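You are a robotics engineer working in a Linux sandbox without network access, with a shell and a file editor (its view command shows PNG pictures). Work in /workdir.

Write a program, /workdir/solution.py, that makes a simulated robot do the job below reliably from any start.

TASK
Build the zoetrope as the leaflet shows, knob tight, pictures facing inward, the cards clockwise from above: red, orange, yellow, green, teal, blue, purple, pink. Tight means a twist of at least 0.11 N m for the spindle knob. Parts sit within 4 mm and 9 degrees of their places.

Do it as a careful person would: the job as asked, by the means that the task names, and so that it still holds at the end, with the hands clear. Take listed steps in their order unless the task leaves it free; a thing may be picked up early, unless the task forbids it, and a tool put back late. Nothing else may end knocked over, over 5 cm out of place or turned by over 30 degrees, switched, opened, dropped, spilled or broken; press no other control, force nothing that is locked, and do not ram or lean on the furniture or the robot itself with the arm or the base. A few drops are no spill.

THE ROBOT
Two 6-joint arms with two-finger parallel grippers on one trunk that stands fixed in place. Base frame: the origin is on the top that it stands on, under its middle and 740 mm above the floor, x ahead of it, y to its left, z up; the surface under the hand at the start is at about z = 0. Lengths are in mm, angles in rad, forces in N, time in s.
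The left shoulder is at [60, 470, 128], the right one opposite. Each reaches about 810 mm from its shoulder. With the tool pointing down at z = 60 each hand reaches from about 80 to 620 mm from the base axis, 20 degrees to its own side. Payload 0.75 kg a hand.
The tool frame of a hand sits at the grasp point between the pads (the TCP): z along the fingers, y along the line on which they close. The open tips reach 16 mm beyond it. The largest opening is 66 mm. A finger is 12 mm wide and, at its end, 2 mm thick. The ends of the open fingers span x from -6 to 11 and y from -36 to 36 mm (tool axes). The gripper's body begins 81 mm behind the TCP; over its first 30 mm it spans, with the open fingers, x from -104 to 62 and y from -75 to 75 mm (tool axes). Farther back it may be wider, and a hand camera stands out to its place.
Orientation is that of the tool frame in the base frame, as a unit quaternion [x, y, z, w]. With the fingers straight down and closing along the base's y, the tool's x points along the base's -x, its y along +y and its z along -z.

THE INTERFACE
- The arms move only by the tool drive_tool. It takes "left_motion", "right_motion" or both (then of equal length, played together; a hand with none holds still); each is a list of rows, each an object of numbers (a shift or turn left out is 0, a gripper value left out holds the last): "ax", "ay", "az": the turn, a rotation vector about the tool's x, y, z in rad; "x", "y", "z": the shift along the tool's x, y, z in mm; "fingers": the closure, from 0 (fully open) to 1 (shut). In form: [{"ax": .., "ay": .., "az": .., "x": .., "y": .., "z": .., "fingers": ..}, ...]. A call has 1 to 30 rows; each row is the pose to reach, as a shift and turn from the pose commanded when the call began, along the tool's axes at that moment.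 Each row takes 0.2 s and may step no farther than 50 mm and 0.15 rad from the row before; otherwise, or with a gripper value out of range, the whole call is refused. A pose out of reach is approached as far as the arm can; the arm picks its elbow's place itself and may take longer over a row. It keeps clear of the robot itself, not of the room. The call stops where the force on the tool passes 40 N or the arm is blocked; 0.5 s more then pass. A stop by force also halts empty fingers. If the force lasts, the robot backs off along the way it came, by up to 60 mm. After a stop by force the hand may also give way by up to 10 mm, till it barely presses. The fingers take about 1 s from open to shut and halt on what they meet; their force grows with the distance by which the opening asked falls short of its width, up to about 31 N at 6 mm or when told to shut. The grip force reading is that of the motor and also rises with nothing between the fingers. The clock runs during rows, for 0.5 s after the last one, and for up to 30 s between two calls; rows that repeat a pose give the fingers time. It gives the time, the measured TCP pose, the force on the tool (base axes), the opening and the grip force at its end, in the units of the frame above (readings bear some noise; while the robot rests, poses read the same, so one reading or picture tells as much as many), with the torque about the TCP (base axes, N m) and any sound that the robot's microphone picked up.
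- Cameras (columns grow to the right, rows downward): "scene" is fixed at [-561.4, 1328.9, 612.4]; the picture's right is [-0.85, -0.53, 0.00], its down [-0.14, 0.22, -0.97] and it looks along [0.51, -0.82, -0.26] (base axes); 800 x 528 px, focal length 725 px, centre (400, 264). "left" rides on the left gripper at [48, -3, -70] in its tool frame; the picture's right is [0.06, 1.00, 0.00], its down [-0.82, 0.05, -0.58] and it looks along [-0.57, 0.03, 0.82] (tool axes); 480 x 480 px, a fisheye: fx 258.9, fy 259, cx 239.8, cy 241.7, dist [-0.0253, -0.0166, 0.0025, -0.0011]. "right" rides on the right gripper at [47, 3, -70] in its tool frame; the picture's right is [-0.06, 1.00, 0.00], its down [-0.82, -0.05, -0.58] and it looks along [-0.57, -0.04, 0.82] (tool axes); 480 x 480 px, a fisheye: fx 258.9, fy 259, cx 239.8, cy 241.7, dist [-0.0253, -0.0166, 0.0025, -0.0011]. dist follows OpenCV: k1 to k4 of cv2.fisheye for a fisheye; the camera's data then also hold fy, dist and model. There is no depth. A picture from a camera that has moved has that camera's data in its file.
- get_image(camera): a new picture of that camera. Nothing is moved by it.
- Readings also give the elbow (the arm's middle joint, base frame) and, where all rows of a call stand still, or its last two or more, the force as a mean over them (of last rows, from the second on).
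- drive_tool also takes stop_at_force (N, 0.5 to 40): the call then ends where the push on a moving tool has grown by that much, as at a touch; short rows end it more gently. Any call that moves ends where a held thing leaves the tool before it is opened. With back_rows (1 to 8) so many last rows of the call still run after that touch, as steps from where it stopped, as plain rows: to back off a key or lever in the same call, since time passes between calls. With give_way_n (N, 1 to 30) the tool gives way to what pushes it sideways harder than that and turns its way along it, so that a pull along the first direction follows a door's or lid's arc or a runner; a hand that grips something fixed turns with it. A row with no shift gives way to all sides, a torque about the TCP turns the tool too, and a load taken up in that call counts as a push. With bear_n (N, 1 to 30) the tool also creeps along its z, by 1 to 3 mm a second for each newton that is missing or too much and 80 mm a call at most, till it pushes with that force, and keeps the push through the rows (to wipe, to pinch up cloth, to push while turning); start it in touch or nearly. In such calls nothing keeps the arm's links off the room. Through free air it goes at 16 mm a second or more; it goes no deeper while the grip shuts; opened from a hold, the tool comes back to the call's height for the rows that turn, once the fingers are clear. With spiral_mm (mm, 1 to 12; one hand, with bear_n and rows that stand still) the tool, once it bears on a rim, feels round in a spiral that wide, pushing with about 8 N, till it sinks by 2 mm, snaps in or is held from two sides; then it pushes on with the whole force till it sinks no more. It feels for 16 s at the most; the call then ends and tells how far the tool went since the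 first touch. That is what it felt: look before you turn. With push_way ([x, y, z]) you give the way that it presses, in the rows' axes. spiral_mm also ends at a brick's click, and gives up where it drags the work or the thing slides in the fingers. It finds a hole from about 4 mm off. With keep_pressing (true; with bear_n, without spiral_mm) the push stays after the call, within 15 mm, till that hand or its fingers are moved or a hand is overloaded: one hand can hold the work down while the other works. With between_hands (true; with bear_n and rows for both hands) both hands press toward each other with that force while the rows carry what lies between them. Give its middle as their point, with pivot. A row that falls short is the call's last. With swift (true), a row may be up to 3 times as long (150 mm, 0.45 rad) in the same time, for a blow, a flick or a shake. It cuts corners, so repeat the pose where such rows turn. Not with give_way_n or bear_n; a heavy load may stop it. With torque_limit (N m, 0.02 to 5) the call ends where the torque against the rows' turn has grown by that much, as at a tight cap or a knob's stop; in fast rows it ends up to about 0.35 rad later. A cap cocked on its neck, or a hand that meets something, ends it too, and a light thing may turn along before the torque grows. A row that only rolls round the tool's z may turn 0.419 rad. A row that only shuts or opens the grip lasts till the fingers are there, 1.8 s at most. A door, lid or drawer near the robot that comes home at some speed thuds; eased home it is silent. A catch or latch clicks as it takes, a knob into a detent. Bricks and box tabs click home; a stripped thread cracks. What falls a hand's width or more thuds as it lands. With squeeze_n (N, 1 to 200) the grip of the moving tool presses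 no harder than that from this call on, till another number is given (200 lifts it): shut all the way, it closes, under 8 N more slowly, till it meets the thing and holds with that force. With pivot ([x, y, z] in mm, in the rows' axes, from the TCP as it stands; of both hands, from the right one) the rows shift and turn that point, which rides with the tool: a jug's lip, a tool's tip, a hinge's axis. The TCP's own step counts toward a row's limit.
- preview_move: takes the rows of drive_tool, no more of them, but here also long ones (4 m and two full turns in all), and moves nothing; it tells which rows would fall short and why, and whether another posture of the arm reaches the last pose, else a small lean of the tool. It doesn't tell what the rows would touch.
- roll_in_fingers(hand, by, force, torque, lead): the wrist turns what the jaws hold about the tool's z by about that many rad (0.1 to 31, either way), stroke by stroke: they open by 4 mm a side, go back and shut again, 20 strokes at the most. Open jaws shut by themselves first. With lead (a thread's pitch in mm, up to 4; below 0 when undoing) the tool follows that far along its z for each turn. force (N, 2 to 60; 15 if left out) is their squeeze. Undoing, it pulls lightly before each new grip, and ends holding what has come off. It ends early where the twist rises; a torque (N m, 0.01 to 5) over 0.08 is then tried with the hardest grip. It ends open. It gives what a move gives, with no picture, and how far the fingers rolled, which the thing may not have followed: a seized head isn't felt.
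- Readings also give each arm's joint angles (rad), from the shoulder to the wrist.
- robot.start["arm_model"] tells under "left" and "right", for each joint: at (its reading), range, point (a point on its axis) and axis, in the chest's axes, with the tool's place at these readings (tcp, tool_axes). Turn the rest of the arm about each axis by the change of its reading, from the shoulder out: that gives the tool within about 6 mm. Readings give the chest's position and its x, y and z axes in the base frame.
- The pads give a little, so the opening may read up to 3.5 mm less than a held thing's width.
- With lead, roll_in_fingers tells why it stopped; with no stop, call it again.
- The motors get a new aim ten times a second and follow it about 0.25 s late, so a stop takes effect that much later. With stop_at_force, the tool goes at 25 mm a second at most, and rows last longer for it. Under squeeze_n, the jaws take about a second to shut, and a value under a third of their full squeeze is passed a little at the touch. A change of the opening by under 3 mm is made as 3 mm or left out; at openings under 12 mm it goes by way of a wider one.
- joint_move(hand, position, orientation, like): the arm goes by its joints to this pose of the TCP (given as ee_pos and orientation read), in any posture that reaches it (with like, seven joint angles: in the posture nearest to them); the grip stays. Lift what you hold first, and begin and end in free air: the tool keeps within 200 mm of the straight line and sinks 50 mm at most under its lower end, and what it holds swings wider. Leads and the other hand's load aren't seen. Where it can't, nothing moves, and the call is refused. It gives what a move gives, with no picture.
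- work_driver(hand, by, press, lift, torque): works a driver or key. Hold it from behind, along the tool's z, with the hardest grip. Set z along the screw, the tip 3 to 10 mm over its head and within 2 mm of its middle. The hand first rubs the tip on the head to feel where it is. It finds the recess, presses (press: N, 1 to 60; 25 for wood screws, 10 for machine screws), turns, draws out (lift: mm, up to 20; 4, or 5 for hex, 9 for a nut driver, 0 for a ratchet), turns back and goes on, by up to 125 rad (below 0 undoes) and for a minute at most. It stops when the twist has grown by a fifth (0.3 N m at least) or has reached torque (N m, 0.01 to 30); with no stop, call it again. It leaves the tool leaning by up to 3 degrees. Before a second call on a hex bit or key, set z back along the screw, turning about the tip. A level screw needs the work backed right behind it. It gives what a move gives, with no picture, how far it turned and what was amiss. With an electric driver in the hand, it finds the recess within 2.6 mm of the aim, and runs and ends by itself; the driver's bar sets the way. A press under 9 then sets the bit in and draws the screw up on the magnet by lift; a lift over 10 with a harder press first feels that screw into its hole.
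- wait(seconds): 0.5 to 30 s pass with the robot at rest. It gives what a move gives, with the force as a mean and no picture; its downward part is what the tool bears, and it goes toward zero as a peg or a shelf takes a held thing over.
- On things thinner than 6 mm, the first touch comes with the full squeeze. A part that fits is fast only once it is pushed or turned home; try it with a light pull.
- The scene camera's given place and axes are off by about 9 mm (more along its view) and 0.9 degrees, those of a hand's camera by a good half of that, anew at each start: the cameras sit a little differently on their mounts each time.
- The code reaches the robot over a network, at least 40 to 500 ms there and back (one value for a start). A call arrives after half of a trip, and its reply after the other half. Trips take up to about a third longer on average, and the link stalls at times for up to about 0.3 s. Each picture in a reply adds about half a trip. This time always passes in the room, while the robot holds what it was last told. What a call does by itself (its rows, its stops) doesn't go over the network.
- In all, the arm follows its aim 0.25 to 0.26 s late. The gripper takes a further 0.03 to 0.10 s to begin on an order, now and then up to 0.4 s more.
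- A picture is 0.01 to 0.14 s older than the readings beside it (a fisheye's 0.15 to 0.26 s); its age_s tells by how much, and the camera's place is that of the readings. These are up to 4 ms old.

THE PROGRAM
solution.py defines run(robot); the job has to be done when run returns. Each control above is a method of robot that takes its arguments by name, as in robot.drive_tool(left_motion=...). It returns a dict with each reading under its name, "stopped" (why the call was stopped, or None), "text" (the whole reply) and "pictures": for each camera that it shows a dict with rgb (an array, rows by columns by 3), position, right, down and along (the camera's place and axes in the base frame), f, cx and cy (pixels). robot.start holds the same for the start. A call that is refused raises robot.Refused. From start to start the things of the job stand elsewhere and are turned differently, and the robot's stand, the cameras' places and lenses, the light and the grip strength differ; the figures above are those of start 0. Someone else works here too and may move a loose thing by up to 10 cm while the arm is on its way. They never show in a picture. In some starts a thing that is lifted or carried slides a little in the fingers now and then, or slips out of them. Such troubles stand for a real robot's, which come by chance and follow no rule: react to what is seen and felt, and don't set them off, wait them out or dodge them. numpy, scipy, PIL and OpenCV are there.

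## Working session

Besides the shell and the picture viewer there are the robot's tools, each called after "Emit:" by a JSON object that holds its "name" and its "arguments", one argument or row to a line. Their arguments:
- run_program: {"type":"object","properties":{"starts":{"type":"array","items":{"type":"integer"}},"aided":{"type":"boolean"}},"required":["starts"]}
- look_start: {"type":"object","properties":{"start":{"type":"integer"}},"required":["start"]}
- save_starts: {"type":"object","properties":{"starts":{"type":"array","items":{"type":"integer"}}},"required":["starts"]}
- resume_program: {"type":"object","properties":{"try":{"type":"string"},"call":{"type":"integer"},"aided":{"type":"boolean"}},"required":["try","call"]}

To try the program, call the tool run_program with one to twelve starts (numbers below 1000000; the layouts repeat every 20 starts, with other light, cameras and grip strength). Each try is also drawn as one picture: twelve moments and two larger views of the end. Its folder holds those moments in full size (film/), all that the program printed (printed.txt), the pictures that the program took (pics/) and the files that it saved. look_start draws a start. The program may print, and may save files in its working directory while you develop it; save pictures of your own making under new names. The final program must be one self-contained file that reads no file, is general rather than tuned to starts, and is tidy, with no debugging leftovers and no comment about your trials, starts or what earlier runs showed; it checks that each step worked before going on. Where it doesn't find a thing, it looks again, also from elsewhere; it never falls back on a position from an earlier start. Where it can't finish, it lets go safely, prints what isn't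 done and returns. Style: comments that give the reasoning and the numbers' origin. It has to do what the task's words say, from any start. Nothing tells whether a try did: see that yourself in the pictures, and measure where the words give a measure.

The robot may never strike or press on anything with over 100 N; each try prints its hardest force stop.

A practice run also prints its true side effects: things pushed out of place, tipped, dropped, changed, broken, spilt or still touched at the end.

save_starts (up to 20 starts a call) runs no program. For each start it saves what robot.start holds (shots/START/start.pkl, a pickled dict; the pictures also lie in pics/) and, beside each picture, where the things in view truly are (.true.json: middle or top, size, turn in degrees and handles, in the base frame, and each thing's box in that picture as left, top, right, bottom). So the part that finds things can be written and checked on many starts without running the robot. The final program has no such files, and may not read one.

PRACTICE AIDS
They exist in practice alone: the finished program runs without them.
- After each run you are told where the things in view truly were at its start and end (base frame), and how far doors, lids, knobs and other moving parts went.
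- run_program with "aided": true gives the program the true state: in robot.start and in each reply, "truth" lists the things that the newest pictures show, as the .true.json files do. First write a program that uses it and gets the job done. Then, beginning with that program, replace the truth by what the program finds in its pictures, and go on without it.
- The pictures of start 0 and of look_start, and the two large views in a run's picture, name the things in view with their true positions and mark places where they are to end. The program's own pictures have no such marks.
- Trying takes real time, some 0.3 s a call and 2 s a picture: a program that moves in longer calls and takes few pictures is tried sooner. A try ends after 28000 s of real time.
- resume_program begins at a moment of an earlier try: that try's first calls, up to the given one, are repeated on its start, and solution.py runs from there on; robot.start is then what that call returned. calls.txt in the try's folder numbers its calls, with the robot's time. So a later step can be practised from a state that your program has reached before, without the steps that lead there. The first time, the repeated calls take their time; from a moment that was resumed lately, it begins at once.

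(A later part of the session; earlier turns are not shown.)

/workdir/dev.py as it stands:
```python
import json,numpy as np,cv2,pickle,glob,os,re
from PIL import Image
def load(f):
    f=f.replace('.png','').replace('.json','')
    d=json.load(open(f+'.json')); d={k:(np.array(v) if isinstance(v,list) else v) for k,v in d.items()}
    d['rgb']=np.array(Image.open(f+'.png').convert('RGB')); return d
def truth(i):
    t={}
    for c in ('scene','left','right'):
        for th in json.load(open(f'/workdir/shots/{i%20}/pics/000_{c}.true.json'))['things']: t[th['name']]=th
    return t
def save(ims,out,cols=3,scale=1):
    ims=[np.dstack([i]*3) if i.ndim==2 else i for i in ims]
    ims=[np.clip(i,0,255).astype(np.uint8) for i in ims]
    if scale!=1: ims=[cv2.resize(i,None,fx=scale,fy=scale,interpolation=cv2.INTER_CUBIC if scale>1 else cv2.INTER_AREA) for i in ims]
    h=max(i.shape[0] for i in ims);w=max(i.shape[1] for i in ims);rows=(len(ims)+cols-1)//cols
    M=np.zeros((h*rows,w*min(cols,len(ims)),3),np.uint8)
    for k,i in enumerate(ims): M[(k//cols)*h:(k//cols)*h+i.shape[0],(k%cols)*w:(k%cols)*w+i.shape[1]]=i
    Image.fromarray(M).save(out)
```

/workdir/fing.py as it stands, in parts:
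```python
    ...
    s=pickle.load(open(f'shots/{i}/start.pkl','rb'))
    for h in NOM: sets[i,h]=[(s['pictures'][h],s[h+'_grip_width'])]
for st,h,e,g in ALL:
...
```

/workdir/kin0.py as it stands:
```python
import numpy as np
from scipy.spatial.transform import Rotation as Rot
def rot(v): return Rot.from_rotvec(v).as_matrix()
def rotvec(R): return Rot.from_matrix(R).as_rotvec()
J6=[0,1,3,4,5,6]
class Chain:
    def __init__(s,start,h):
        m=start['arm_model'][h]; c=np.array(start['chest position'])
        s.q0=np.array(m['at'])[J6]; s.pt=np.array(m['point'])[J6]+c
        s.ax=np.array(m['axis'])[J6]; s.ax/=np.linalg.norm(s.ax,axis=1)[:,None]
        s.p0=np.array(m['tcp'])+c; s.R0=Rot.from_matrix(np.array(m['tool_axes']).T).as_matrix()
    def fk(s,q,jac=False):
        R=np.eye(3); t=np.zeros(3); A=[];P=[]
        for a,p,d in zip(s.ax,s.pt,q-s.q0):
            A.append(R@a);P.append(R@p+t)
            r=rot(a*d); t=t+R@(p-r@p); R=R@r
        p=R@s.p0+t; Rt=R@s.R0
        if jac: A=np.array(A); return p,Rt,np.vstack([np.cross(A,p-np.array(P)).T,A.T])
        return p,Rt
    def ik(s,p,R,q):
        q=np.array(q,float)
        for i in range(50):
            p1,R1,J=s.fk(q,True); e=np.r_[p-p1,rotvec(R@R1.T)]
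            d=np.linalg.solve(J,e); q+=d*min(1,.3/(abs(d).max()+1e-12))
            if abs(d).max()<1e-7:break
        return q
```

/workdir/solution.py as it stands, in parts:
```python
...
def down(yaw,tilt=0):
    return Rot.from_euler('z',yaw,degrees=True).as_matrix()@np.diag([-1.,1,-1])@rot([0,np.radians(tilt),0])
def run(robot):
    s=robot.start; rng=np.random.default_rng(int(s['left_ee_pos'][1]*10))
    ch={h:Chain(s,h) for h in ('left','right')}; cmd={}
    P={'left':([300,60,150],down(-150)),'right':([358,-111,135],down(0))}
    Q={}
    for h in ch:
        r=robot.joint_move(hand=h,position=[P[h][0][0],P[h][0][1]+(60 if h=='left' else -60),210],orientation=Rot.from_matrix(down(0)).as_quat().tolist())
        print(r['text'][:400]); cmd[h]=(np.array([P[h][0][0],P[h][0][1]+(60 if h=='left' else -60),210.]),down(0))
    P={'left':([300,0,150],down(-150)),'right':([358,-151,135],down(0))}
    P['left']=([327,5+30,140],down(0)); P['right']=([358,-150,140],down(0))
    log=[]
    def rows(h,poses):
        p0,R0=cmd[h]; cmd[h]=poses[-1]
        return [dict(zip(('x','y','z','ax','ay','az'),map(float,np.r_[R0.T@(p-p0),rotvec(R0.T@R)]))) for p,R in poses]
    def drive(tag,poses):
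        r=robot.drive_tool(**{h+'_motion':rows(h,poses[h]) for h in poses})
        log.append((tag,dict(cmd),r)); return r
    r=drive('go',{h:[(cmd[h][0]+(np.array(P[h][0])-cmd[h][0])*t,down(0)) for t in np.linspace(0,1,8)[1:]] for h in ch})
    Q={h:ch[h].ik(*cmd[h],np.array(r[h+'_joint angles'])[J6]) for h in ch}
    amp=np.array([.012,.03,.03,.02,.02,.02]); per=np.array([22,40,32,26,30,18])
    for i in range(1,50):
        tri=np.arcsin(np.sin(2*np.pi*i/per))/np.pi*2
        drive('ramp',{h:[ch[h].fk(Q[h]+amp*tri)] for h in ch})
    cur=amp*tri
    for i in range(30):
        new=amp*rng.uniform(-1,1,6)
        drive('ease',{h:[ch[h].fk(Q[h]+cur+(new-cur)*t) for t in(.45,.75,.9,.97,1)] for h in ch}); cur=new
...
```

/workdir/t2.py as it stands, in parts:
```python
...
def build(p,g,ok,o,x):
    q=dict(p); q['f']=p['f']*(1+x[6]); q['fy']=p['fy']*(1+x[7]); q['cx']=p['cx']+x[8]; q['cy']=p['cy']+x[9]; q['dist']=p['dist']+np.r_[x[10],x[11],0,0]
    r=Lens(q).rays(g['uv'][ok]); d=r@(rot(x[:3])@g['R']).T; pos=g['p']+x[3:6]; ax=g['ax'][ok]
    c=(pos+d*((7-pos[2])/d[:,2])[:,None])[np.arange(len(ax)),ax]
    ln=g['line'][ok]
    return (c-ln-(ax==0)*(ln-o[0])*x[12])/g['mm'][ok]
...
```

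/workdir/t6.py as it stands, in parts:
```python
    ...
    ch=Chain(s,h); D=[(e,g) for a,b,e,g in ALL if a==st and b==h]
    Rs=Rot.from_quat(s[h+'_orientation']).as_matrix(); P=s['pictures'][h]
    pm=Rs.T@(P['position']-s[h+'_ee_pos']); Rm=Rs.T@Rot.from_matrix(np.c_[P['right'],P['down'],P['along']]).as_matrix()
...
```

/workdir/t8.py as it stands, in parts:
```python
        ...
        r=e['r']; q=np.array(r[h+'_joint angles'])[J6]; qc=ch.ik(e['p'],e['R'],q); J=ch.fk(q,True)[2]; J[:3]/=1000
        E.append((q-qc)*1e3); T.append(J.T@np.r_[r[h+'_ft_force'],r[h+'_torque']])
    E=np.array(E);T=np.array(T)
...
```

View /workdir/v/a.png

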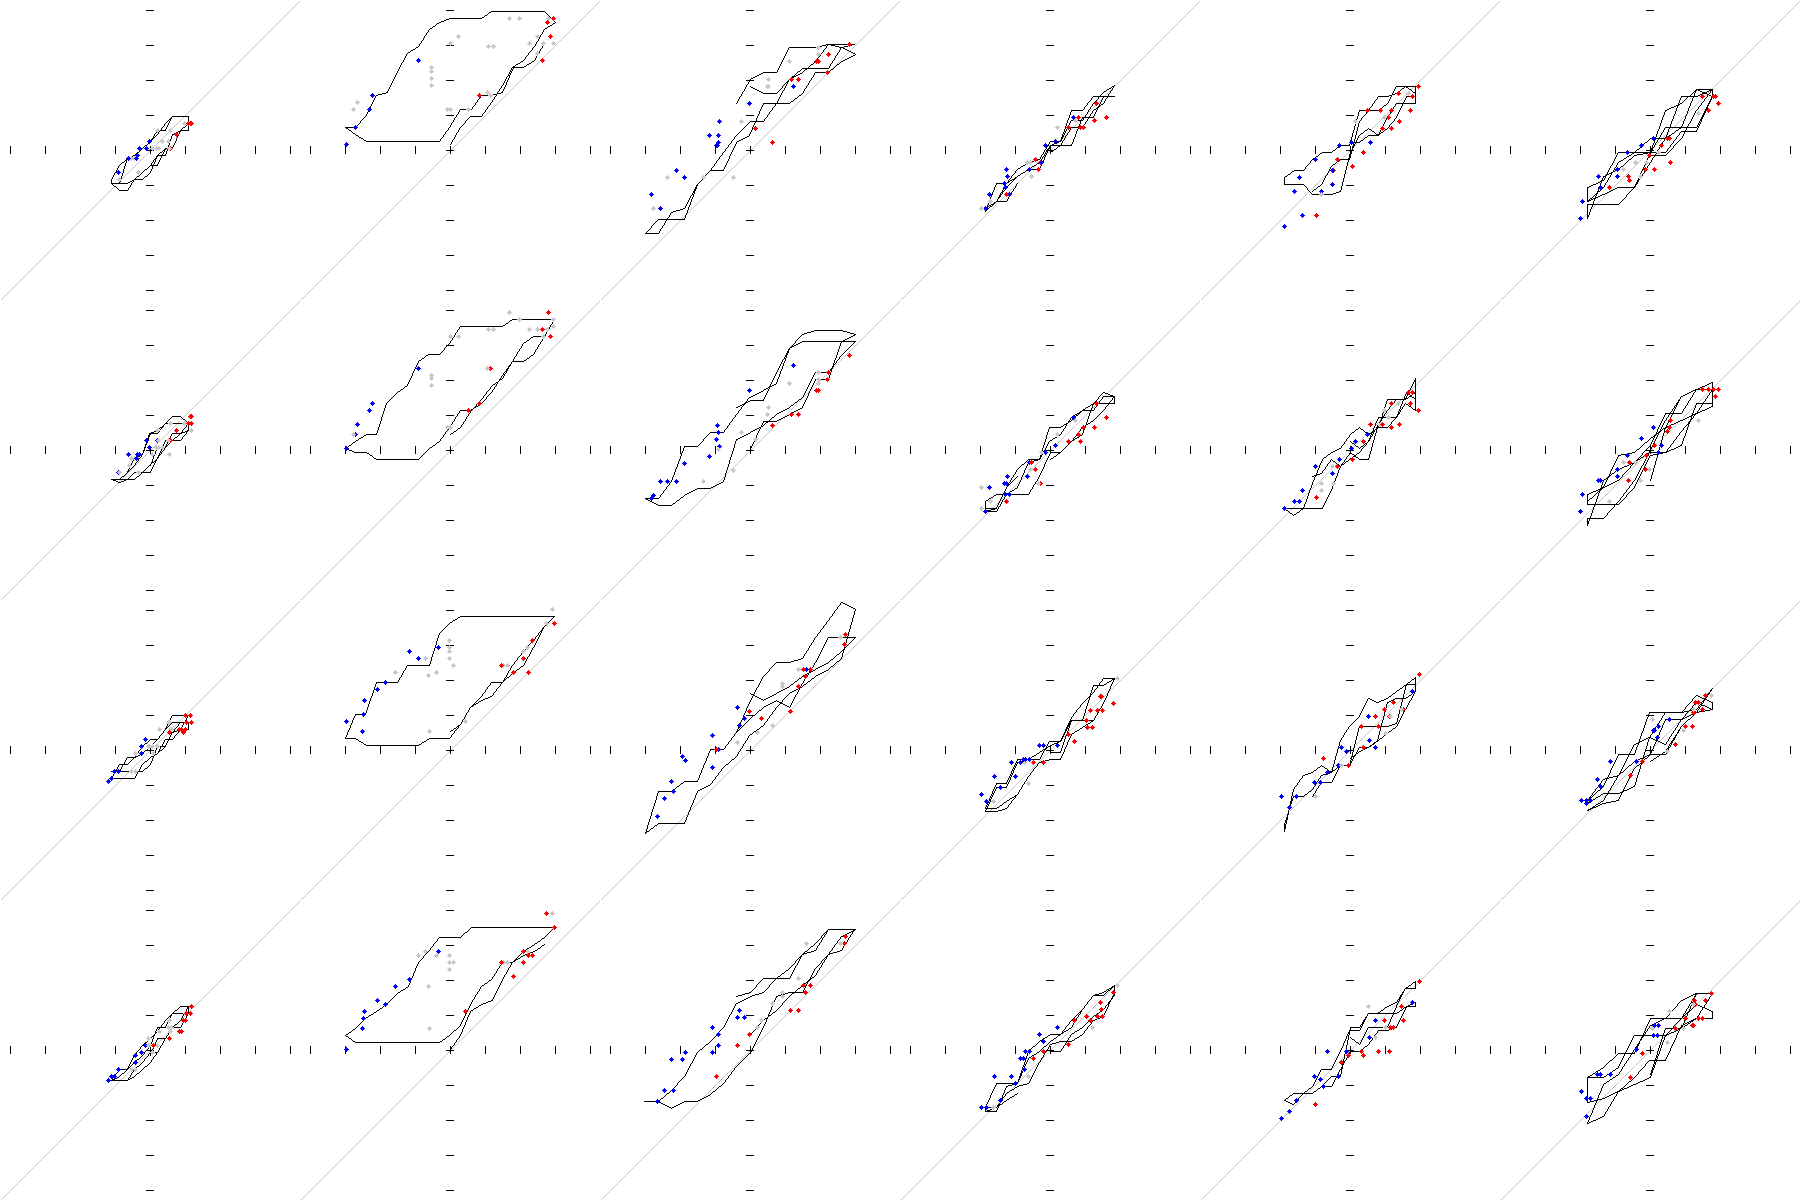

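```bash
cd /workdir; cat > src/p0_head.py <<'E'
"""Builds the zoetrope in the leaflet's order: collar, turntable, knob, then the eight cards.

The arms are soft and their readings are some millimetres and degrees off, so nothing is aimed by
the readings alone. Every hand picture is located on the grid of the kit board. These fixes
calibrate the arm as the job goes on, and the fingers' outline tells where the camera sits on the
hand. All places are kept in the board frame: its origin lies on the table under the board's
middle, x runs across the board away from the robot, y along it to the left, z up.
Lengths are in mm and angles in rad unless a name says otherwise.
"""
import cv2
import numpy as np
from scipy import ndimage
from scipy.spatial.transform import Rotation

DEG = np.pi / 180
UP = np.array([0.0, 0.0, 1.0])

# The kit's sizes, measured in hand pictures that were laid flat by the grid.
BOARD_HALF = np.array([130.0, 340.0])
BOARD_TOP = 7.0
PITCH = 20.0                          # of the printed grid
GRID_PHASE = np.array([0.0, 10.0])    # 12 by 33 cells: a line in the middle across, a cell along
STAND_HALF, STAND_TOP = 45.0, 25.0
SPINDLE_TOP, SHOULDER_TOP = 83.0, 71.0    # an 8 mm shaft that ends in 12 mm of M6 thread
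COLLAR_R, COLLAR_H = 12.0, 16.0
DISC_R, DISC_H = 72.0, 10.0
HUB_R, HUB_H = 15.0, 30.0
KNOB_R, KNOB_H = 13.3, 14.0
SLOT_R, SLOT_HALF = 62.0, 13.0
CARD_HALF, CARD_H, CARD_TOP = 22.0, 80.0, 89.0
HOLDER_HALF, HOLDER_TOP = np.array([7.0, 28.0]), 25.0
DISC_TOP = STAND_TOP + COLLAR_H + DISC_H    # once the turntable is on the spindle


class Trouble(Exception):
    """A step did not work."""


def rot(v):
    """The matrix of a rotation vector."""
    return cv2.Rodrigues(np.asarray(v, float))[0]


def rotvec(R):
    return Rotation.from_matrix(R).as_rotvec()


def about_z(angle):
    return rot(UP * angle)


def unit(v):
    return v / (np.linalg.norm(v, axis=-1, keepdims=True) + 1e-12)


def heading(angle):
    """Level unit vectors at these angles from the board's x."""
    angle = np.asarray(angle, float)
    return np.stack([np.cos(angle), np.sin(angle), 0 * angle], -1)


def wrap(angle, period=2 * np.pi):
    return (angle + period / 2) % period - period / 2


def at_height(p, z):
    return np.array([p[0], p[1], z], float)


def hand_down(yaw, lean=0.0):
    """Tool axes with the fingers down. The camera looks toward heading(yaw); a positive lean
    swings the fingertips that way too, about the line on which the fingers close."""
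    return about_z(yaw) @ np.diag([-1.0, 1.0, -1.0]) @ rot([0, -lean, 0])


def robust_step(J, e, scale, stiffness=0.0, offset=0.0):
    """One Gauss-Newton step that ignores residuals well beyond scale. stiffness pulls each
    parameter, which now lies at offset, back to zero."""
    w = 1 / (1 + (e / scale) ** 2) ** 2
    H = J.T @ (J * w[:, None]) + np.diag(stiffness * np.ones(J.shape[1]) + 1e-9)
    return -np.linalg.solve(H, J.T @ (w * e) + stiffness * offset), H


def jacobian(f, x, step=1e-4):
    f0 = f(x)
    return f0, np.stack([(f(x + d) - f0) / step for d in np.eye(len(x)) * step], -1)
E
cat > src/p1_view.py <<'E'


# ---------------------------------------------------------------------------------------------
# Pictures, and where they were taken from
# ---------------------------------------------------------------------------------------------

class View:
    """A fisheye picture with the camera's axes R and place p in some frame."""

    def __init__(self, picture, R=np.eye(3), p=np.zeros(3)):
        self.picture, self.R, self.p = picture, R, p
        self.rgb = np.asarray(picture["rgb"], np.float32)
        self.focal = np.array([picture["f"], picture["fy"]], float)
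        self.centre = np.array([picture["cx"], picture["cy"]], float)
        self.dist = np.array(picture["dist"], float)
        self.tool = None        # the hand's pose when the picture was taken
        self.located = False    # whether the grid confirmed the camera's pose
        self.fingers = np.zeros(self.rgb.shape[:2], bool)

    def _bend(self, angle):
        a2, k = angle * angle, self.dist
        return angle * (1 + a2 * (k[0] + a2 * (k[1] + a2 * (k[2] + a2 * k[3]))))

    def pixels(self, points, pose=None):
        R, p = pose or (self.R, self.p)
        local = (np.asarray(points, float) - p) @ R
        radius = np.hypot(local[..., 0], local[..., 1]) + 1e-12
        angle = np.minimum(np.arctan2(radius, local[..., 2]), 1.45)
        return local[..., :2] * (self._bend(angle) / radius)[..., None] * self.focal + self.centre

    def own_rays(self, pixels):
        """Lines of sight in the camera's own axes."""
        m = (np.asarray(pixels, float) - self.centre) / self.focal
        radius = np.hypot(m[..., 0], m[..., 1]) + 1e-12
        table = np.linspace(0, 1.45, 600)
        angle = np.interp(radius, self._bend(table), table)
        return np.concatenate([m * (np.sin(angle) / radius)[..., None], np.cos(angle)[..., None]], -1)

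    def rays(self, pixels):
        return self.own_rays(pixels) @ self.R.T

    def on_level(self, pixels, z):
        d = self.rays(pixels)
        return self.p + d * ((z - self.p[2]) / np.minimum(d[..., 2], -1e-3))[..., None]

    def sees(self, points):
        """Whether these points lie inside the lens's circle and are not behind a finger."""
        px = self.pixels(points)
        inside = (np.linalg.norm(px - self.centre, axis=-1) < 262) & (np.abs(px - 239.5) < 237).all(-1)
        index = np.clip(px.round().astype(int), 0, 479)
        return inside & ~self.fingers[index[..., 1], index[..., 0]]

    def colours(self, points):
        return sample(self.rgb, self.pixels(points))


def sample(image, pixels):
    """The image between its pixels, at an array of (column, row)."""
    shape = pixels.shape[:-1]
    flat = pixels.reshape(-1, 2).astype(np.float32)
    padded = np.resize(flat, (-(-len(flat) // 512), 512, 2))    # remap wants a modest 2-D map
    out = cv2.remap(image, padded[..., 0], padded[..., 1], cv2.INTER_LINEAR, borderMode=cv2.BORDER_REPLICATE)
    return out.reshape(-1, *image.shape[2:])[:len(flat)].reshape(shape + image.shape[2:])


def smooth(image, sigma):
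    return cv2.GaussianBlur(image, (0, 0), sigma)


def shrink(mask, size):
    return cv2.erode(mask.astype(np.uint8), np.ones((size, size))) > 0


# Colours are told by the ratios of their channels, which exposure and shadows leave alone.
def is_board(c):
    return (c[..., 1] > 1.12 * c[..., 0]) & (c[..., 1] > 1.02 * c[..., 2]) & (c[..., 1] > 25) \
        & (c[..., 2] > 0.85 * c[..., 0])


def is_table(c):
    return (c[..., 2] > 1.2 * c[..., 0]) & (c[..., 2] > 1.1 * c[..., 1]) & (c[..., 2] > 45)


def is_wood(c):
    return (c[..., 0] > 1.18 * c[..., 2]) & (c[..., 0] > 1.02 * c[..., 1]) & (c[..., 0] < 1.5 * c[..., 1]) \
        & (c[..., 1] > 1.08 * c[..., 2]) & (c[..., 0] > 70)


def ridge_points(level, sigma, strength, allowed):
    """Middles of thin bright lines to a fraction of a pixel, and the directions across them."""
    gx, gy, gxx, gyy, gxy = (ndimage.gaussian_filter(level, sigma, order=order)
                             for order in ((0, 1), (1, 0), (0, 2), (2, 0), (1, 1)))
    root = np.hypot((gxx - gyy) / 2, gxy)
    across, along = (gxx + gyy) / 2 - root, (gxx + gyy) / 2 + root
    angle = 0.5 * np.arctan2(2 * gxy, gxx - gyy) + np.pi / 2
    nx, ny = np.cos(angle), np.sin(angle)
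    t = -(gx * nx + gy * ny) / np.minimum(across, -1e-9)
    ok = allowed & (across < -strength) & (np.abs(along) < -0.4 * across) \
        & (np.abs(t * nx) <= 0.55) & (np.abs(t * ny) <= 0.55)
    rows, cols = np.nonzero(ok)
    normals = np.c_[nx[ok], ny[ok]]
    return np.c_[cols, rows] + t[ok, None] * normals, normals


def fit_grid(view):
    """Refines the view's rough pose on the board's grid, up to whole cells. Returns the axes, the
    place and their covariance (turn, then shift), or None where too little grid shows."""
    board = shrink(is_board(smooth(view.rgb, 1.5)), 5)
    px, normal = ridge_points(np.log(view.rgb.mean(2) + 8), 1.2, 0.008, board)
    if len(px) < 200:
        return None
    ray, beside = view.own_rays(px), view.own_rays(px + normal)

    # The plane through the lens and a grid line holds one of the board's axes: that levels the view.
    planes = unit(np.cross(ray, view.own_rays(px + normal[:, ::-1] * [-1, 1])))
    R = view.R
    for scale in (0.15, 0.1, 0.07, 0.05, 0.05):
        turned = planes @ R.T
        along = (np.abs(turned[:, 1]) < np.abs(turned[:, 0])).astype(int)
        e = turned[np.arange(len(px)), along]
        R = rot(robust_step(np.cross(turned, np.eye(3)[along]), e, scale, 3.0, rotvec(R @ view.R.T))[0]) @ R
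    keep = (np.abs(e) < 0.2) & ((ray @ R.T)[:, 2] < -0.35)
    if keep.sum() < 200:
        return None
    ray, beside, axis = ray[keep], beside[keep], 1 - along[keep]
    each = np.arange(len(axis))

    # The level is good to a degree only, so the height and phase are first read in small patches.
    d = ray @ R.T
    flat, height = d[:, :2] / -d[:, 2:], view.p[2] - BOARD_TOP
    heights = height + np.arange(-25.0, 25.0)
    seeds = []
    for k in np.linspace(0, len(axis) - 1, 16).astype(int):
        reach = np.linalg.norm(flat - flat[k], axis=1) * height
        waves = np.stack([np.exp(2j * np.pi / PITCH * heights[:, None]
                                 * (flat[(reach < 45) & (axis == a), a] - flat[k, a])).sum(1) for a in (0, 1)], 1)
        j = np.abs(waves).prod(1).argmax()
        place = GRID_PHASE - np.angle(waves[j]) * PITCH / (2 * np.pi) - heights[j] * flat[k]
        seeds.append((np.abs(waves[j]).prod(), at_height(place, heights[j] + BOARD_TOP), reach))
    seeds.sort(key=lambda seed: -seed[0])

    # From a patch the fit grows outward; its residuals are pixels from the nearest grid line.
    best, level = None, R
    for _, p, reach in [(0, view.p, seeds[0][2])] + seeds[:4]:
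        R = view.R if best is None else level
        for radius, scale in ((45, 2), (45, 1), (65, 1), (90, 1), (130, 1), (190, 1), (280, 1), (900, 0.7),
                              (900, 0.5), (900, 0.5)):
            d, d2 = ray @ R.T, beside @ R.T
            t = (BOARD_TOP - p[2]) / d[:, 2]
            hit = p[axis] + d[each, axis] * t
            per_pixel = np.abs(p[axis] + d2[each, axis] * (BOARD_TOP - p[2]) / d2[:, 2] - hit) + 1e-6
            slope = np.eye(3)[axis]
            slope[:, 2] = -d[each, axis] / d[:, 2]
            J = np.c_[np.cross(d * t[:, None], slope), slope] / per_pixel[:, None]
            e = wrap(hit - GRID_PHASE[axis], PITCH) / per_pixel
            step, H = robust_step(J[reach < radius], e[reach < radius], scale, np.repeat([2e3, 0.01], 3))
            R, p = rot(step[:3]) @ R, p + step[3:]
        share = (np.abs(e) < 0.7).mean()
        if best is None or share > best[0]:
            best = (share, R, p, H, min(((np.abs(e) < 0.7) & (axis == a)).sum() for a in (0, 1)))
        if share > 0.85:
            break
    share, R, p, H, fewest = best
    if share < 0.6 or fewest < 60:
        return None
    p = at_height(view.p[:2] + wrap(p[:2] - view.p[:2], PITCH), p[2])
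    return R, p, np.linalg.inv(H)    # as if each point were a pixel off: neighbours err together


def settle_cell(view, expected, spread):
    """Moves the view by whole cells to where the board's outline fits the picture: no green
    outside it, no table inside it. Where no edge shows, the expected place decides."""
    colour = smooth(view.rgb, 1.5)
    ground = []
    for mask in (is_board(colour), is_table(colour)):
        rows, cols = np.nonzero(shrink(mask, 5)[::3, ::3])
        px = 3.0 * np.c_[cols, rows]
        ground.append(view.on_level(px[view.rays(px)[:, 2] < -0.45], BOARD_TOP)[:, :2])
    weight = np.linalg.inv(spread + np.eye(2) * 4)
    span = np.clip(np.round(4 * np.sqrt(np.diag(spread) + 4) / PITCH), 1, 12).astype(int)
    costs = {}
    for i in range(-span[0], span[0] + 1):
        for j in range(-span[1], span[1] + 1):
            shift = PITCH * np.array([i, j])
            wrong = (np.abs(ground[0] + shift) > BOARD_HALF + 2).any(1).sum() \
                + (np.abs(ground[1] + shift) < BOARD_HALF - 3).all(1).sum()
            off = view.p[:2] + shift - expected[:2]
            costs[i, j] = wrong + 2 * off @ weight @ off
    view.p = view.p + at_height(PITCH * np.array(min(costs, key=costs.get)), 0)


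# The outline of the +y finger in the tool frame, with y counted from its inner face at the tip:
# the two corners of the tip, the far inner edge's root, and two points on the near outer edge.
# Triangulated from hand pictures at several openings.
FINGER = np.array([[6.86, -0.07, 15.55], [-1.51, -0.10, 15.55], [-26.45, 6.94, -52.41],
                   [7.87, 1.02, 17.66], [17.91, 23.0, -32.55]])
TIP = np.array([2.7, 0.0, 15.55])    # the middle between the fingertips


def finger_outline(view, mount, width):
    """Pixels along both fingers' outlines and the directions that lead out of the fingers."""
    pixels, normals = [], []
    for side in (1, -1):
        corners = (FINGER + [0, width / 2, 0]) * [1, side, 1]
        for a, b, t, sign in ((0, 1, np.linspace(0.15, 0.85, 8), 1), (1, 2, np.linspace(0.04, 0.92, 24), 1),
                              (3, 4, np.linspace(0.06, 0.85, 16), -1)):
            points = corners[a] + t[:, None] * (corners[b] - corners[a])
            px = view.pixels(points, mount)
            along = unit(view.pixels(points + 0.001 * (corners[b] - corners[a]), mount) - px)
            pixels.append(px)
            normals.append(along[:, ::-1] * [-1, 1] * side * sign)
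    return np.vstack(pixels), np.vstack(normals)


def finger_mask(view, mount, width):
    """The part of the picture that the fingers hide."""
    mask = np.zeros(view.rgb.shape[:2], np.uint8)
    for side in (1, -1):
        corners = (FINGER + [0, width / 2, 0]) * [1, side, 1]
        t = np.linspace(0, 1, 10)[:, None]
        edge = view.pixels(np.vstack([corners[4] + t * (corners[3] - corners[4]), corners[0],
                                      corners[1] + t * (corners[2] - corners[1])]), mount)
        rim = 240 + side * 260
        edge = np.vstack([[rim, edge[0, 1] + 10], edge, [edge[-1, 0], 500], [rim, 500]])
        cv2.fillPoly(mask, [edge.round().astype(np.int32)], 1)
    return cv2.dilate(mask, np.ones((5, 5))) > 0


def strongest_edges(level, pixels, normals, reach):
    """Along each normal, the pixel where the level rises most steeply, and that rise."""
    t = np.arange(-reach - 1, reach + 1.01, 0.5)
    profile = sample(level, pixels[:, None] + t[:, None] * normals[:, None])
    rise = profile[:, 2:] - profile[:, :-2]
    k, each = rise[:, 1:-1].argmax(1) + 1, np.arange(len(pixels))
    a, b, c = rise[each, k - 1], rise[each, k], rise[each, k + 1]
    fine = np.clip(0.5 * (a - c) / np.minimum(a - 2 * b + c, -1e-6), -1, 1)
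    return pixels + (t[k + 1] + 0.5 * fine)[:, None] * normals, np.where((b >= a) & (b >= c), b, 0)


def fit_mount(shots, nominal):
    """The camera's axes and place in the tool frame, from (view, opening) pairs of the empty hand.
    The stated mount is off by some 4 mm and 6 mrad on each axis."""
    def mount(x):
        return rot(x[3:] * 1e-3) @ nominal[0], nominal[1] + x[:3]

    levels = [smooth(view.rgb.mean(2), 0.8) for view, _ in shots]
    view, width = shots[0]
    root, sideways = np.sqrt(levels[0] + 4), np.arange(-11.0, 11.1)
    tries = []
    for dx in np.arange(-12, 12.1, 1.5):
        for dz in np.arange(-14, 14.1, 2):
            px, normal = finger_outline(view, mount(np.array([dx, 0, dz, 0, 0, 0])), width)
            slope = finger_outline(view, mount(np.array([dx, 1, dz, 0, 0, 0])), width)[0] - px
            px = px + sideways[:, None, None] * slope
            contrast = np.clip(sample(root, px + 3 * normal) - sample(root, px - 3 * normal), -2, 2).sum(1)
            tries.append((contrast.max(), dx, sideways[contrast.argmax()], dz))
    x = np.array(max(tries)[1:] + (0, 0, 0))
    for reach in (8, 5, 3, 2, 2):
        seen = []
        for (view, width), level in zip(shots, levels):
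            px, normal = finger_outline(view, mount(x), width)
            edge, rise = strongest_edges(level, px, normal, reach)
            seen.append((view, width, edge, normal, rise > 4))

        def residuals(y):    # in half pixels, the scatter of an edge point
            return np.hstack([2 * ((finger_outline(v, mount(y), w)[0] - edge) * normal).sum(1)[ok]
                              for v, w, edge, normal, ok in seen])

        for _ in range(3):
            e, J = jacobian(residuals, x)
            x = x + robust_step(J, e, 1.5 * reach, np.repeat([4.0, 6.0], 3) ** -2, x)[0]
    if (np.abs(e) < 1.5).sum() < 50 * len(shots):
        raise Trouble("the fingers' outline is not found in the hand picture")
    return mount(x)
E
cat > src/p2_arm.py <<'E'


# ---------------------------------------------------------------------------------------------
# The arms
# ---------------------------------------------------------------------------------------------

MOVING_JOINTS = [0, 1, 3, 4, 5, 6]    # the third of the seven listed joints is fixed
# Where a joint comes to rest from its command after it has moved up and down its range: friction
# holds it back, and the shoulder and elbow sag. Read off slow sweeps of each joint.
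REST_RISING = np.array([-2.0, 2.0, 1.0, -1.5, -2.0, -3.0]) * 1e-3
REST_FALLING = np.array([2.0, 30.0, 11.0, 1.5, 2.0, 3.0]) * 1e-3
FULL_OPENING = 66.0


class Calibration:
    """A Kalman filter for what lies between the joint readings and the camera's true pose: the
    base's place and turn on the board, and for each arm six joint offsets, the sag of shoulder
    and elbow, and the error of the stated camera mount (shift, turn)."""
    SLOTS = {"left": slice(4, 18), "right": slice(18, 32)}

    def __init__(self):
        arm = [0.03] * 6 + [0.01] * 2 + [4.0] * 3 + [0.006] * 3
        self.x = np.array([-330.0] + [0.0] * 31)    # the board lies within the arms' reach, ahead
        self.P = np.diag(np.array([70.0, 70.0, 2.0, 0.1] + arm + arm) ** 2)


class Arm:
    """One arm. Poses are (place, axes) of the tool in the board frame."""

    def __init__(self, robot, hand, calibration):
        self.robot, self.hand, self.calibration = robot, hand, calibration
        start = robot.start
        model, chest = start["arm_model"][hand], np.array(start["chest position"])
        self.q_model = np.array(model["at"])[MOVING_JOINTS]
        self.limits = np.array(model["range"])[MOVING_JOINTS]
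        self.points = np.array(model["point"])[MOVING_JOINTS] + chest
        self.axes = unit(np.array(model["axis"])[MOVING_JOINTS])
        self.tcp = np.array(model["tcp"]) + chest
        self.tool_axes = Rotation.from_matrix(np.array(model["tool_axes"]).T).as_matrix()
        picture = start["pictures"][hand]
        tool = Rotation.from_quat(start[hand + "_orientation"]).as_matrix()
        camera = Rotation.from_matrix(np.c_[picture["right"], picture["down"], picture["along"]]).as_matrix()
        self.stated_mount = (tool.T @ camera, tool.T @ (np.array(picture["position"]) - start[hand + "_ee_pos"]))
        self.mount = self.stated_mount
        self.note(start)
        self.slack = (REST_RISING + REST_FALLING) / 2    # reading minus command, as far as known
        self.last_fix = self.q

    # --- kinematics ---

    def _chain(self, q):
        """The tool's place and axes in the base frame, and their Jacobian."""
        R, shift, axes, points = np.eye(3), np.zeros(3), [], []
        for axis, point, angle in zip(self.axes, self.points, q - self.q_model):
            axes.append(R @ axis)
            points.append(R @ point + shift)
            turn = rot(axis * angle)
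            shift, R = shift + R @ (point - turn @ point), R @ turn
        p = R @ self.tcp + shift
        return p, R @ self.tool_axes, np.hstack([np.cross(axes, p - np.array(points)), axes]).T

    def _camera(self, q, x):
        own = x[Calibration.SLOTS[self.hand]]
        lever = -self._chain(q)[2][2]
        p, R, _ = self._chain(q + own[:6] + np.array([0, own[6] * lever[1] / 500, own[7] * lever[2] / 300, 0, 0, 0]))
        base = about_z(x[3])
        return base @ R @ rot(own[11:]) @ self.stated_mount[0], x[:3] + base @ (p + R @ (self.stated_mount[1] + own[8:11]))

    def _tool(self, camera):
        R = camera[0] @ self.mount[0].T
        return camera[1] - R @ self.mount[1], R

    def pose(self, q=None):
        """The true pose at these joint readings, by default the latest."""
        return self._tool(self._camera(self.q if q is None else q, self.calibration.x))

    def joints_for(self, pose, q):
        """The readings near q at which the tool truly has this pose, or None if out of reach."""
        base = about_z(self.calibration.x[3])
        for _ in range(40):
            p, R = self.pose(q)
            error = np.r_[base.T @ (pose[0] - p), base.T @ rotvec(pose[1] @ R.T)]
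            step = np.linalg.solve(self._chain(q)[2], error)
            q = q + step / max(1, np.abs(step).max() / 0.3)
            if np.abs(step).max() < 2e-5:
                return q if q[2] > 0.1 else None    # short of the straight elbow, where it is stiff
        return None

    def reaches(self, pose, margin=0.1):
        """The joints for this pose if all keep a margin to their limits, else None."""
        shoulder = self.shoulder()
        out = np.arctan2(pose[0][1] - shoulder[1], pose[0][0] - shoulder[0])
        yaw = np.arctan2(-pose[1][0, 1], pose[1][1, 1])
        q = self.joints_for(pose, np.array([out * self.axes[0, 2], 0.2, 1.3, 0, 1.6,
                                            wrap(out - yaw) * self.axes[0, 2]]))
        if q is None:
            return None
        q[5] = wrap(q[5])
        return q if ((q > self.limits[:, 0] + margin) & (q < self.limits[:, 1] - margin)).all() else None

    def shoulder(self):
        x = self.calibration.x
        return x[:3] + about_z(x[3]) @ self.points[1]

    def outward(self, place):
        """The heading from the shoulder to this place."""
        return np.arctan2(*(np.asarray(place)[:2] - self.shoulder()[:2])[::-1])

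    # --- sensing ---

    def note(self, reply):
        self.q = np.array(reply[self.hand + "_joint angles"])[MOVING_JOINTS]
        self.width = reply[self.hand + "_grip_width"]
        self.force = np.array(reply[self.hand + "_ft_force"])
        self.reply = reply

    def look(self, picture=None):
        """A picture with its pose in the board frame; a good fix also improves the calibration."""
        if picture is None:
            self.wait(0.5)    # the picture lags the readings, and the joints creep after a move
            picture = self.robot.get_image(camera=self.hand)["pictures"][self.hand]
        cal = self.calibration
        view = View(picture, *self._camera(self.q, cal.x))
        view.fingers = finger_mask(view, self.mount, self.width)
        expected = (view.R, view.p)

        def change(x):
            R, p = self._camera(self.q, x)
            return np.r_[rotvec(R @ expected[0].T), p - expected[1]]

        fix = fit_grid(view)
        if fix is not None:
            # The joint offsets wander by a mrad or so with posture and load.
            offsets = np.arange(6) + Calibration.SLOTS[self.hand].start
            cal.P[offsets, offsets] += 3e-4 ** 2 + 2e-3 ** 2 * np.abs(self.q - self.last_fix).max()
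            self.last_fix = self.q
            H = jacobian(change, cal.x, 1e-5)[1]
            # The encoders count in steps of 1.5 mrad, a scatter of 0.45 mrad.
            noise = fix[2] + H[:, offsets] @ H[:, offsets].T * 6e-4 ** 2 + np.diag([5e-4] * 3 + [0.1] * 3) ** 2
            S = H @ cal.P @ H.T + noise
            view.R, view.p = fix[:2]
            settle_cell(view, expected[1], S[3:5, 3:5])
            surprise = np.r_[rotvec(view.R @ expected[0].T), view.p - expected[1]]
            gain = cal.P @ H.T @ np.linalg.inv(S)
            cal.x = cal.x + gain @ surprise
            cal.P = cal.P - gain @ S @ gain.T
            view.located = True
        view.tool = self._tool((view.R, view.p))
        return view

    # --- moving ---

    def wait(self, seconds):
        before = self.q
        self.note(self.robot.wait(seconds=seconds))
        self.slack = self.slack + self.q - before

    def _path(self, goals, stride):
        """Joint readings, one for each row, along straight lines through the goal poses."""
        path, q, (p0, R0) = [], self.q, self.pose()
        for p1, R1 in goals:
            end = self.reaches((p1, R1), 0.02)
            if end is None:
                raise Trouble(f"the {self.hand} arm does not reach {np.round(p1)}")
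            # The wrist goes the way round that keeps it inside its range.
            yaw = (end[0] - q[0] - end[5] + q[5]) * self.axes[0, 2]
            swing = rotvec(R0.T @ about_z(-yaw) @ R1)
            n = max(np.linalg.norm(p1 - p0) / stride, (abs(yaw) + np.linalg.norm(swing)) / 0.11)
            t = np.linspace(0, 1, int(1.2 * n) + 2)[1:]
            for s in t - 0.15 * np.sin(2 * np.pi * t) / np.pi / 2:    # eased, against overshoot
                q = self.joints_for((p0 + s * (p1 - p0), about_z(s * yaw) @ R0 @ rot(s * swing)), q)
                if q is None:
                    raise Trouble(f"the {self.hand} arm has no way to {np.round(p1)}")
                path.append(q)
            p0, R0 = p1, R1
        return path

    def _rows(self, commands, opening):
        p0, R0, _ = self._chain(self.q - self.slack)
        rows = []
        for command in commands:
            p, R, _ = self._chain(command)
            row = dict(zip(("x", "y", "z", "ax", "ay", "az"), np.r_[R0.T @ (p - p0), rotvec(R0.T @ R)].tolist()))
            if opening is not None:
                row["fingers"] = float(np.clip(1 - opening / FULL_OPENING, 0, 1))
            rows.append(row)
        return rows

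    def drive(self, rows, **options):
        self.note(self.robot.drive_tool(**{self.hand + "_motion": rows}, **options))
        return self.reply["stopped"]

    def move(self, *goals, stride=28.0, opening=None, **options):
        """Goes through the goal poses at stride mm a row. Each joint's command leads it by what
        friction will hold back. Returns why it stopped early, or None."""
        path = self._path(goals, stride)
        while path:
            part, path = path[:30], path[30:]
            commands, slack, turned, before = [], self.slack, self.q, self.q
            for q in part:
                moved = np.abs(q - turned) > 1e-3
                rest = np.where(moved, np.where(q > turned, REST_RISING, REST_FALLING), slack)
                slack = slack + np.clip(rest - slack, -0.02, 0.02) if q is not part[-1] else rest
                turned = np.where(moved, q, turned)
                commands.append(turned - slack)
            stopped = self.drive(self._rows(commands, opening), **options)
            if stopped:
                self.slack = slack
                return stopped
            # A joint that did move sits at the end of its play; one that did not has taken up the command.
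            self.slack = np.clip(self.q - commands[-1], REST_RISING - 2e-3, REST_FALLING + 2e-3)
            self.slack = np.where(np.abs(self.q - before) > 4e-3, (self.slack + slack) / 2, self.slack)
        return None

    def grip(self, opening, squeeze=200):
        self.drive([{"fingers": float(np.clip(1 - opening / FULL_OPENING, 0, 1))}], squeeze_n=squeeze)
        return self.width
E
cat > devhook.py <<'E'


# ======== DEV ONLY ========
import pickle, os, time, traceback, glob
np.set_printoptions(precision=1, suppress=True, linewidth=200)
class Spy:
    def __init__(s, robot): s.r = robot; s.start = robot.start; s.Refused = robot.Refused; s.n = 0; s.npic = 0; s.truth = {}; s.t = 0; s.eat(robot.start)
    def eat(s, r):
        for t in r.get('truth') or []: s.truth[t['name']] = t
        s.t = r.get('time_s', s.t)
    def __getattr__(s, name):
        if name.startswith('__') or name == 'r': raise AttributeError(name)
        def call(**k):
            r = getattr(s.r, name)(**k); s.n += 1; s.eat(r)
            if name == 'get_image': s.npic += 1
            extra = [l for l in r['text'].split('\n') if not l.startswith(('time_s', 'left_', 'right_', 'chest', 'left joints', 'right joints', 'taken'))]
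            if extra or r['stopped']: print('    [%d %s %.0fs]' % (s.n, name, s.t), r['stopped'] or '', ' | '.join(extra)[:400])
            return r
        return call
    def __getstate__(s): return dict(n=s.n, truth=s.truth, t=s.t, npic=s.npic)
    def __setstate__(s, d): s.__dict__.update(d)
VIEWS = []
_look = Arm.look
def _devlook(self, picture=None):
    v = _look(self, picture)
    fs = sorted(glob.glob('pics/*_%s.png' % self.hand), key=lambda f: int(os.path.basename(f).split('_')[0]))
    v.id = len(VIEWS)
    VIEWS.append(dict(id=v.id, hand=self.hand, file=os.path.abspath(fs[-1 if picture is None else 0]) if fs else None, R=v.R, p=v.p, tool=v.tool, located=v.located, mount=self.mount, width=self.width, n=self.robot.n, pred=self.pose(), q=self.q, truth=dict(self.robot.truth), tag=getattr(self, 'tag', '')))
    pickle.dump(VIEWS, open('views.pkl', 'wb'))
    return v
Arm.look = _devlook
def tilt(R): return np.degrees(np.r_[R[0, 2], R[1, 2], np.arctan2(-R[0, 1], R[1, 1])])
def checkpoint(obj, spy, name):
    def conv(o):
        if isinstance(o, (Arm, Calibration)) or type(o).__name__ in ('Job', 'Spy', 'Part', 'Card', 'Grip'):
            if id(o) in memo: return ('ref', memo[id(o)])
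            memo[id(o)] = len(memo); k = memo[id(o)]
            d = o.__getstate__() if isinstance(o, Spy) else o.__dict__
            return ('obj', k, type(o).__name__, {a: conv(b) for a, b in d.items() if a != 'reply'})
        if isinstance(o, View): return ('val', None)
        if isinstance(o, dict): return ('dict', {a: conv(b) for a, b in o.items()})
        if isinstance(o, list): return ('list', [conv(b) for b in o])
        return ('val', o)
    memo = {}
    pickle.dump(conv(obj), open('ck_%s.pkl' % name, 'wb')); print('CHECKPOINT', name, 'call', spy.n, 't', spy.t)
def restore(path, robot):
    memo = {}
    def conv(t):
        if t[0] == 'ref': return memo[t[1]]
        if t[0] == 'obj':
            o = object.__new__(globals()[t[2]]); memo[t[1]] = o
            o.__dict__.update({a: conv(b) for a, b in t[3].items()})
            if t[2] == 'Spy': o.__dict__.update(r=robot, start=robot.start, Refused=robot.Refused)
            if t[2] == 'Arm': o.reply = robot.start
            return o
        if t[0] == 'dict': return {a: conv(b) for a, b in t[1].items()}
        if t[0] == 'list': return [conv(b) for b in t[1]]
        return t[1]
    return conv(pickle.load(open(path, 'rb')))
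E
cat > build.sh <<'E'
#!/bin/bash
# usage: build.sh [experiment files...]  (none = final)
cd /workdir; cat src/p*.py > lib.py
if [ $# -eq 0 ]; then cp lib.py solution.py; else cat lib.py devhook.py "$@" > solution.py; fi
python3 -c "import ast;ast.parse(open('solution.py').read())"
E
chmod +x build.sh; cat >> dev.py <<'E'
def views(run):
    import lib
    out=[]
    for d in pickle.load(open(f'/workdir/runs/{run}/views.pkl','rb')):
        v=lib.View(load(d['file']),d['R'],d['p']); v.tool=d['tool']; v.located=d['located']; v.d=d
        v.fingers=lib.finger_mask(v,d['mount'],d['width']); out.append(v)
    return out
def gam(im,g=.65): return (255*(np.clip(im,0,255)/255)**g).astype(np.uint8)
def rectify(v,c,ex,ey,half,res,g=.6,tick=10):
    a=np.arange(-half[0],half[0],res); b=np.arange(-half[1],half[1],res)
    X=np.array(c,float)+a[None,:,None]*np.array(ex)+b[:,None,None]*np.array(ey)
    u=v.pixels(X).astype(np.float32)
    im=cv2.remap(gam(v.rgb,g),u[...,0],u[...,1],cv2.INTER_CUBIC)
    if tick:
      for k in range(-int(half[0]//tick)*tick,int(half[0]),tick):
        x=int((k+half[0])/res); cv2.line(im,(x,0),(x,8),(255,255,0)); cv2.putText(im,str(k),(x-8,20),0,.35,(255,255,0))
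      for k in range(-int(half[1]//tick)*tick,int(half[1]),tick):
        x=int((k+half[1])/res); cv2.line(im,(0,x),(8,x),(255,255,0)); cv2.putText(im,str(k),(10,x+4),0,.35,(255,255,0))
    return im
def crop(v,box=(120,40,360,280),S=2,g=.65,marks=(),label=None):
    im=cv2.resize(gam(v.rgb[box[1]:box[3],box[0]:box[2]],g),None,fx=S,fy=S,interpolation=cv2.INTER_CUBIC)
    for k,X in enumerate(marks):
        for u in v.pixels(np.reshape(X,(-1,3))): cv2.circle(im,tuple(((u-box[:2]+.5)*S).astype(int).tolist()),1,[(255,0,0),(255,255,0),(0,255,255),(255,0,255)][k%4],-1)
    cv2.putText(im,str(v.d['id'])+' '+str(v.d['tag']) if label is None else str(label),(3,14),0,.5,(255,255,0))
    return im
E
cat > e1.py <<'E'
class Job: pass
def run(robot):
    robot=Spy(robot); j=Job(); j.robot=robot
    cal=Calibration(); L=j.left=Arm(robot,'left',cal); R=j.right=Arm(robot,'right',cal)
    o=np.r_[robot.truth['zoetrope kit board']['centre'][:2],0]; j.o=o
    T=lambda n:np.array(robot.truth[n]['centre'])-o
    def go(a,p,Rm,look=True,**k):
        s=a.move((np.array(p,float),Rm),**k); pr=a.pose()
        v=a.look() if look else None; t=v.tool if look else pr
        print(a.hand,'goal',np.array(p,float),'err',t[0]-p,np.degrees(rotvec(t[1]@Rm.T)),'pred',pr[0]-p,look and v.located,'F',a.force,'w',a.width,'id',look and v.id)
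        return v
    shots={}
    for a in(L,R):
        v=a.look(robot.start['pictures'][a.hand]); shots[a.hand]=[(v,a.width)]; print(v.located,v.p+o-v.picture['position'],cal.x[:4])
    for a,ps in((L,[([-20,200,200],0,40),([-60,300,200],-60,20)]),(R,[([0,-60,200],40,40),([-100,-60,190],120,20)])):
        for p,y,w in ps: shots[a.hand].append((go(a,p,hand_down(y*DEG),opening=w),a.width))
        a.mount=fit_mount(shots[a.hand],a.stated_mount); print(a.mount[1]-a.stated_mount[1],1e3*rotvec(a.mount[0]@a.stated_mount[0].T),cal.x[Calibration.SLOTS[a.hand]][8:]*np.repeat([1,1e3],3))
    c=T('bearing collar'); H=hand_down(60*DEG)
    go(R,c+[0,0,70],H,opening=50); go(R,c+[0,0,30],H,stride=10)
    go(R,c+[0,0,12]-H@[2.7,0,0],H,stride=5)
    print(R.grip(0,15)); R.look()
    go(R,at_height(c,130),H)
    s=T('spindle stand'); g=H@[2.7,0,0]
    go(R,at_height(s,135)-g,H)
    for z in(115,110,106): go(R,at_height(s,z)-g,H,stride=4)
    checkpoint(j,robot,'a')
    for z in(98,90,80): go(R,at_height(s,z)-g,H,stride=4,stop_at_force=10)
    go(R,at_height(s,47)-g,H,stride=5,stop_at_force=10)
    print(R.grip(45)); go(R,at_height(s,130),H)
    go(R,[-120,-200,200],hand_down(0),look=False)
    checkpoint(j,robot,'b')
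    t=T('slotted turntable'); lean=25*DEG
    H=hand_down(L.outward(t),lean)
    go(L,t+[0,0,90],H,opening=60); go(L,t+[0,0,40],H,stride=10)
    go(L,at_height(t,24)-H@TIP,H,stride=5)
    print(L.grip(0)); L.look()
    go(L,at_height(t,110)-H@TIP,H,stride=15)
    H=hand_down(L.outward(s),lean)
    for z in(125,112,105): go(L,at_height(s,z)-H@TIP,H,stride=15 if z>120 else 4)
    checkpoint(j,robot,'c')
    for z in(95,85): go(L,at_height(s,z)-H@TIP,H,stride=4,stop_at_force=10)
    go(L,at_height(s,58)-H@TIP,H,stride=5,stop_at_force=10)
    print(L.grip(55)); go(L,at_height(s,130)-H@TIP,H)
    go(L,[-100,280,200],hand_down(0),look=False)
    go(R,at_height(s,150),hand_down(55*DEG))
    checkpoint(j,robot,'d')
E
./build.sh e1.py
```

```text
(no output)
```

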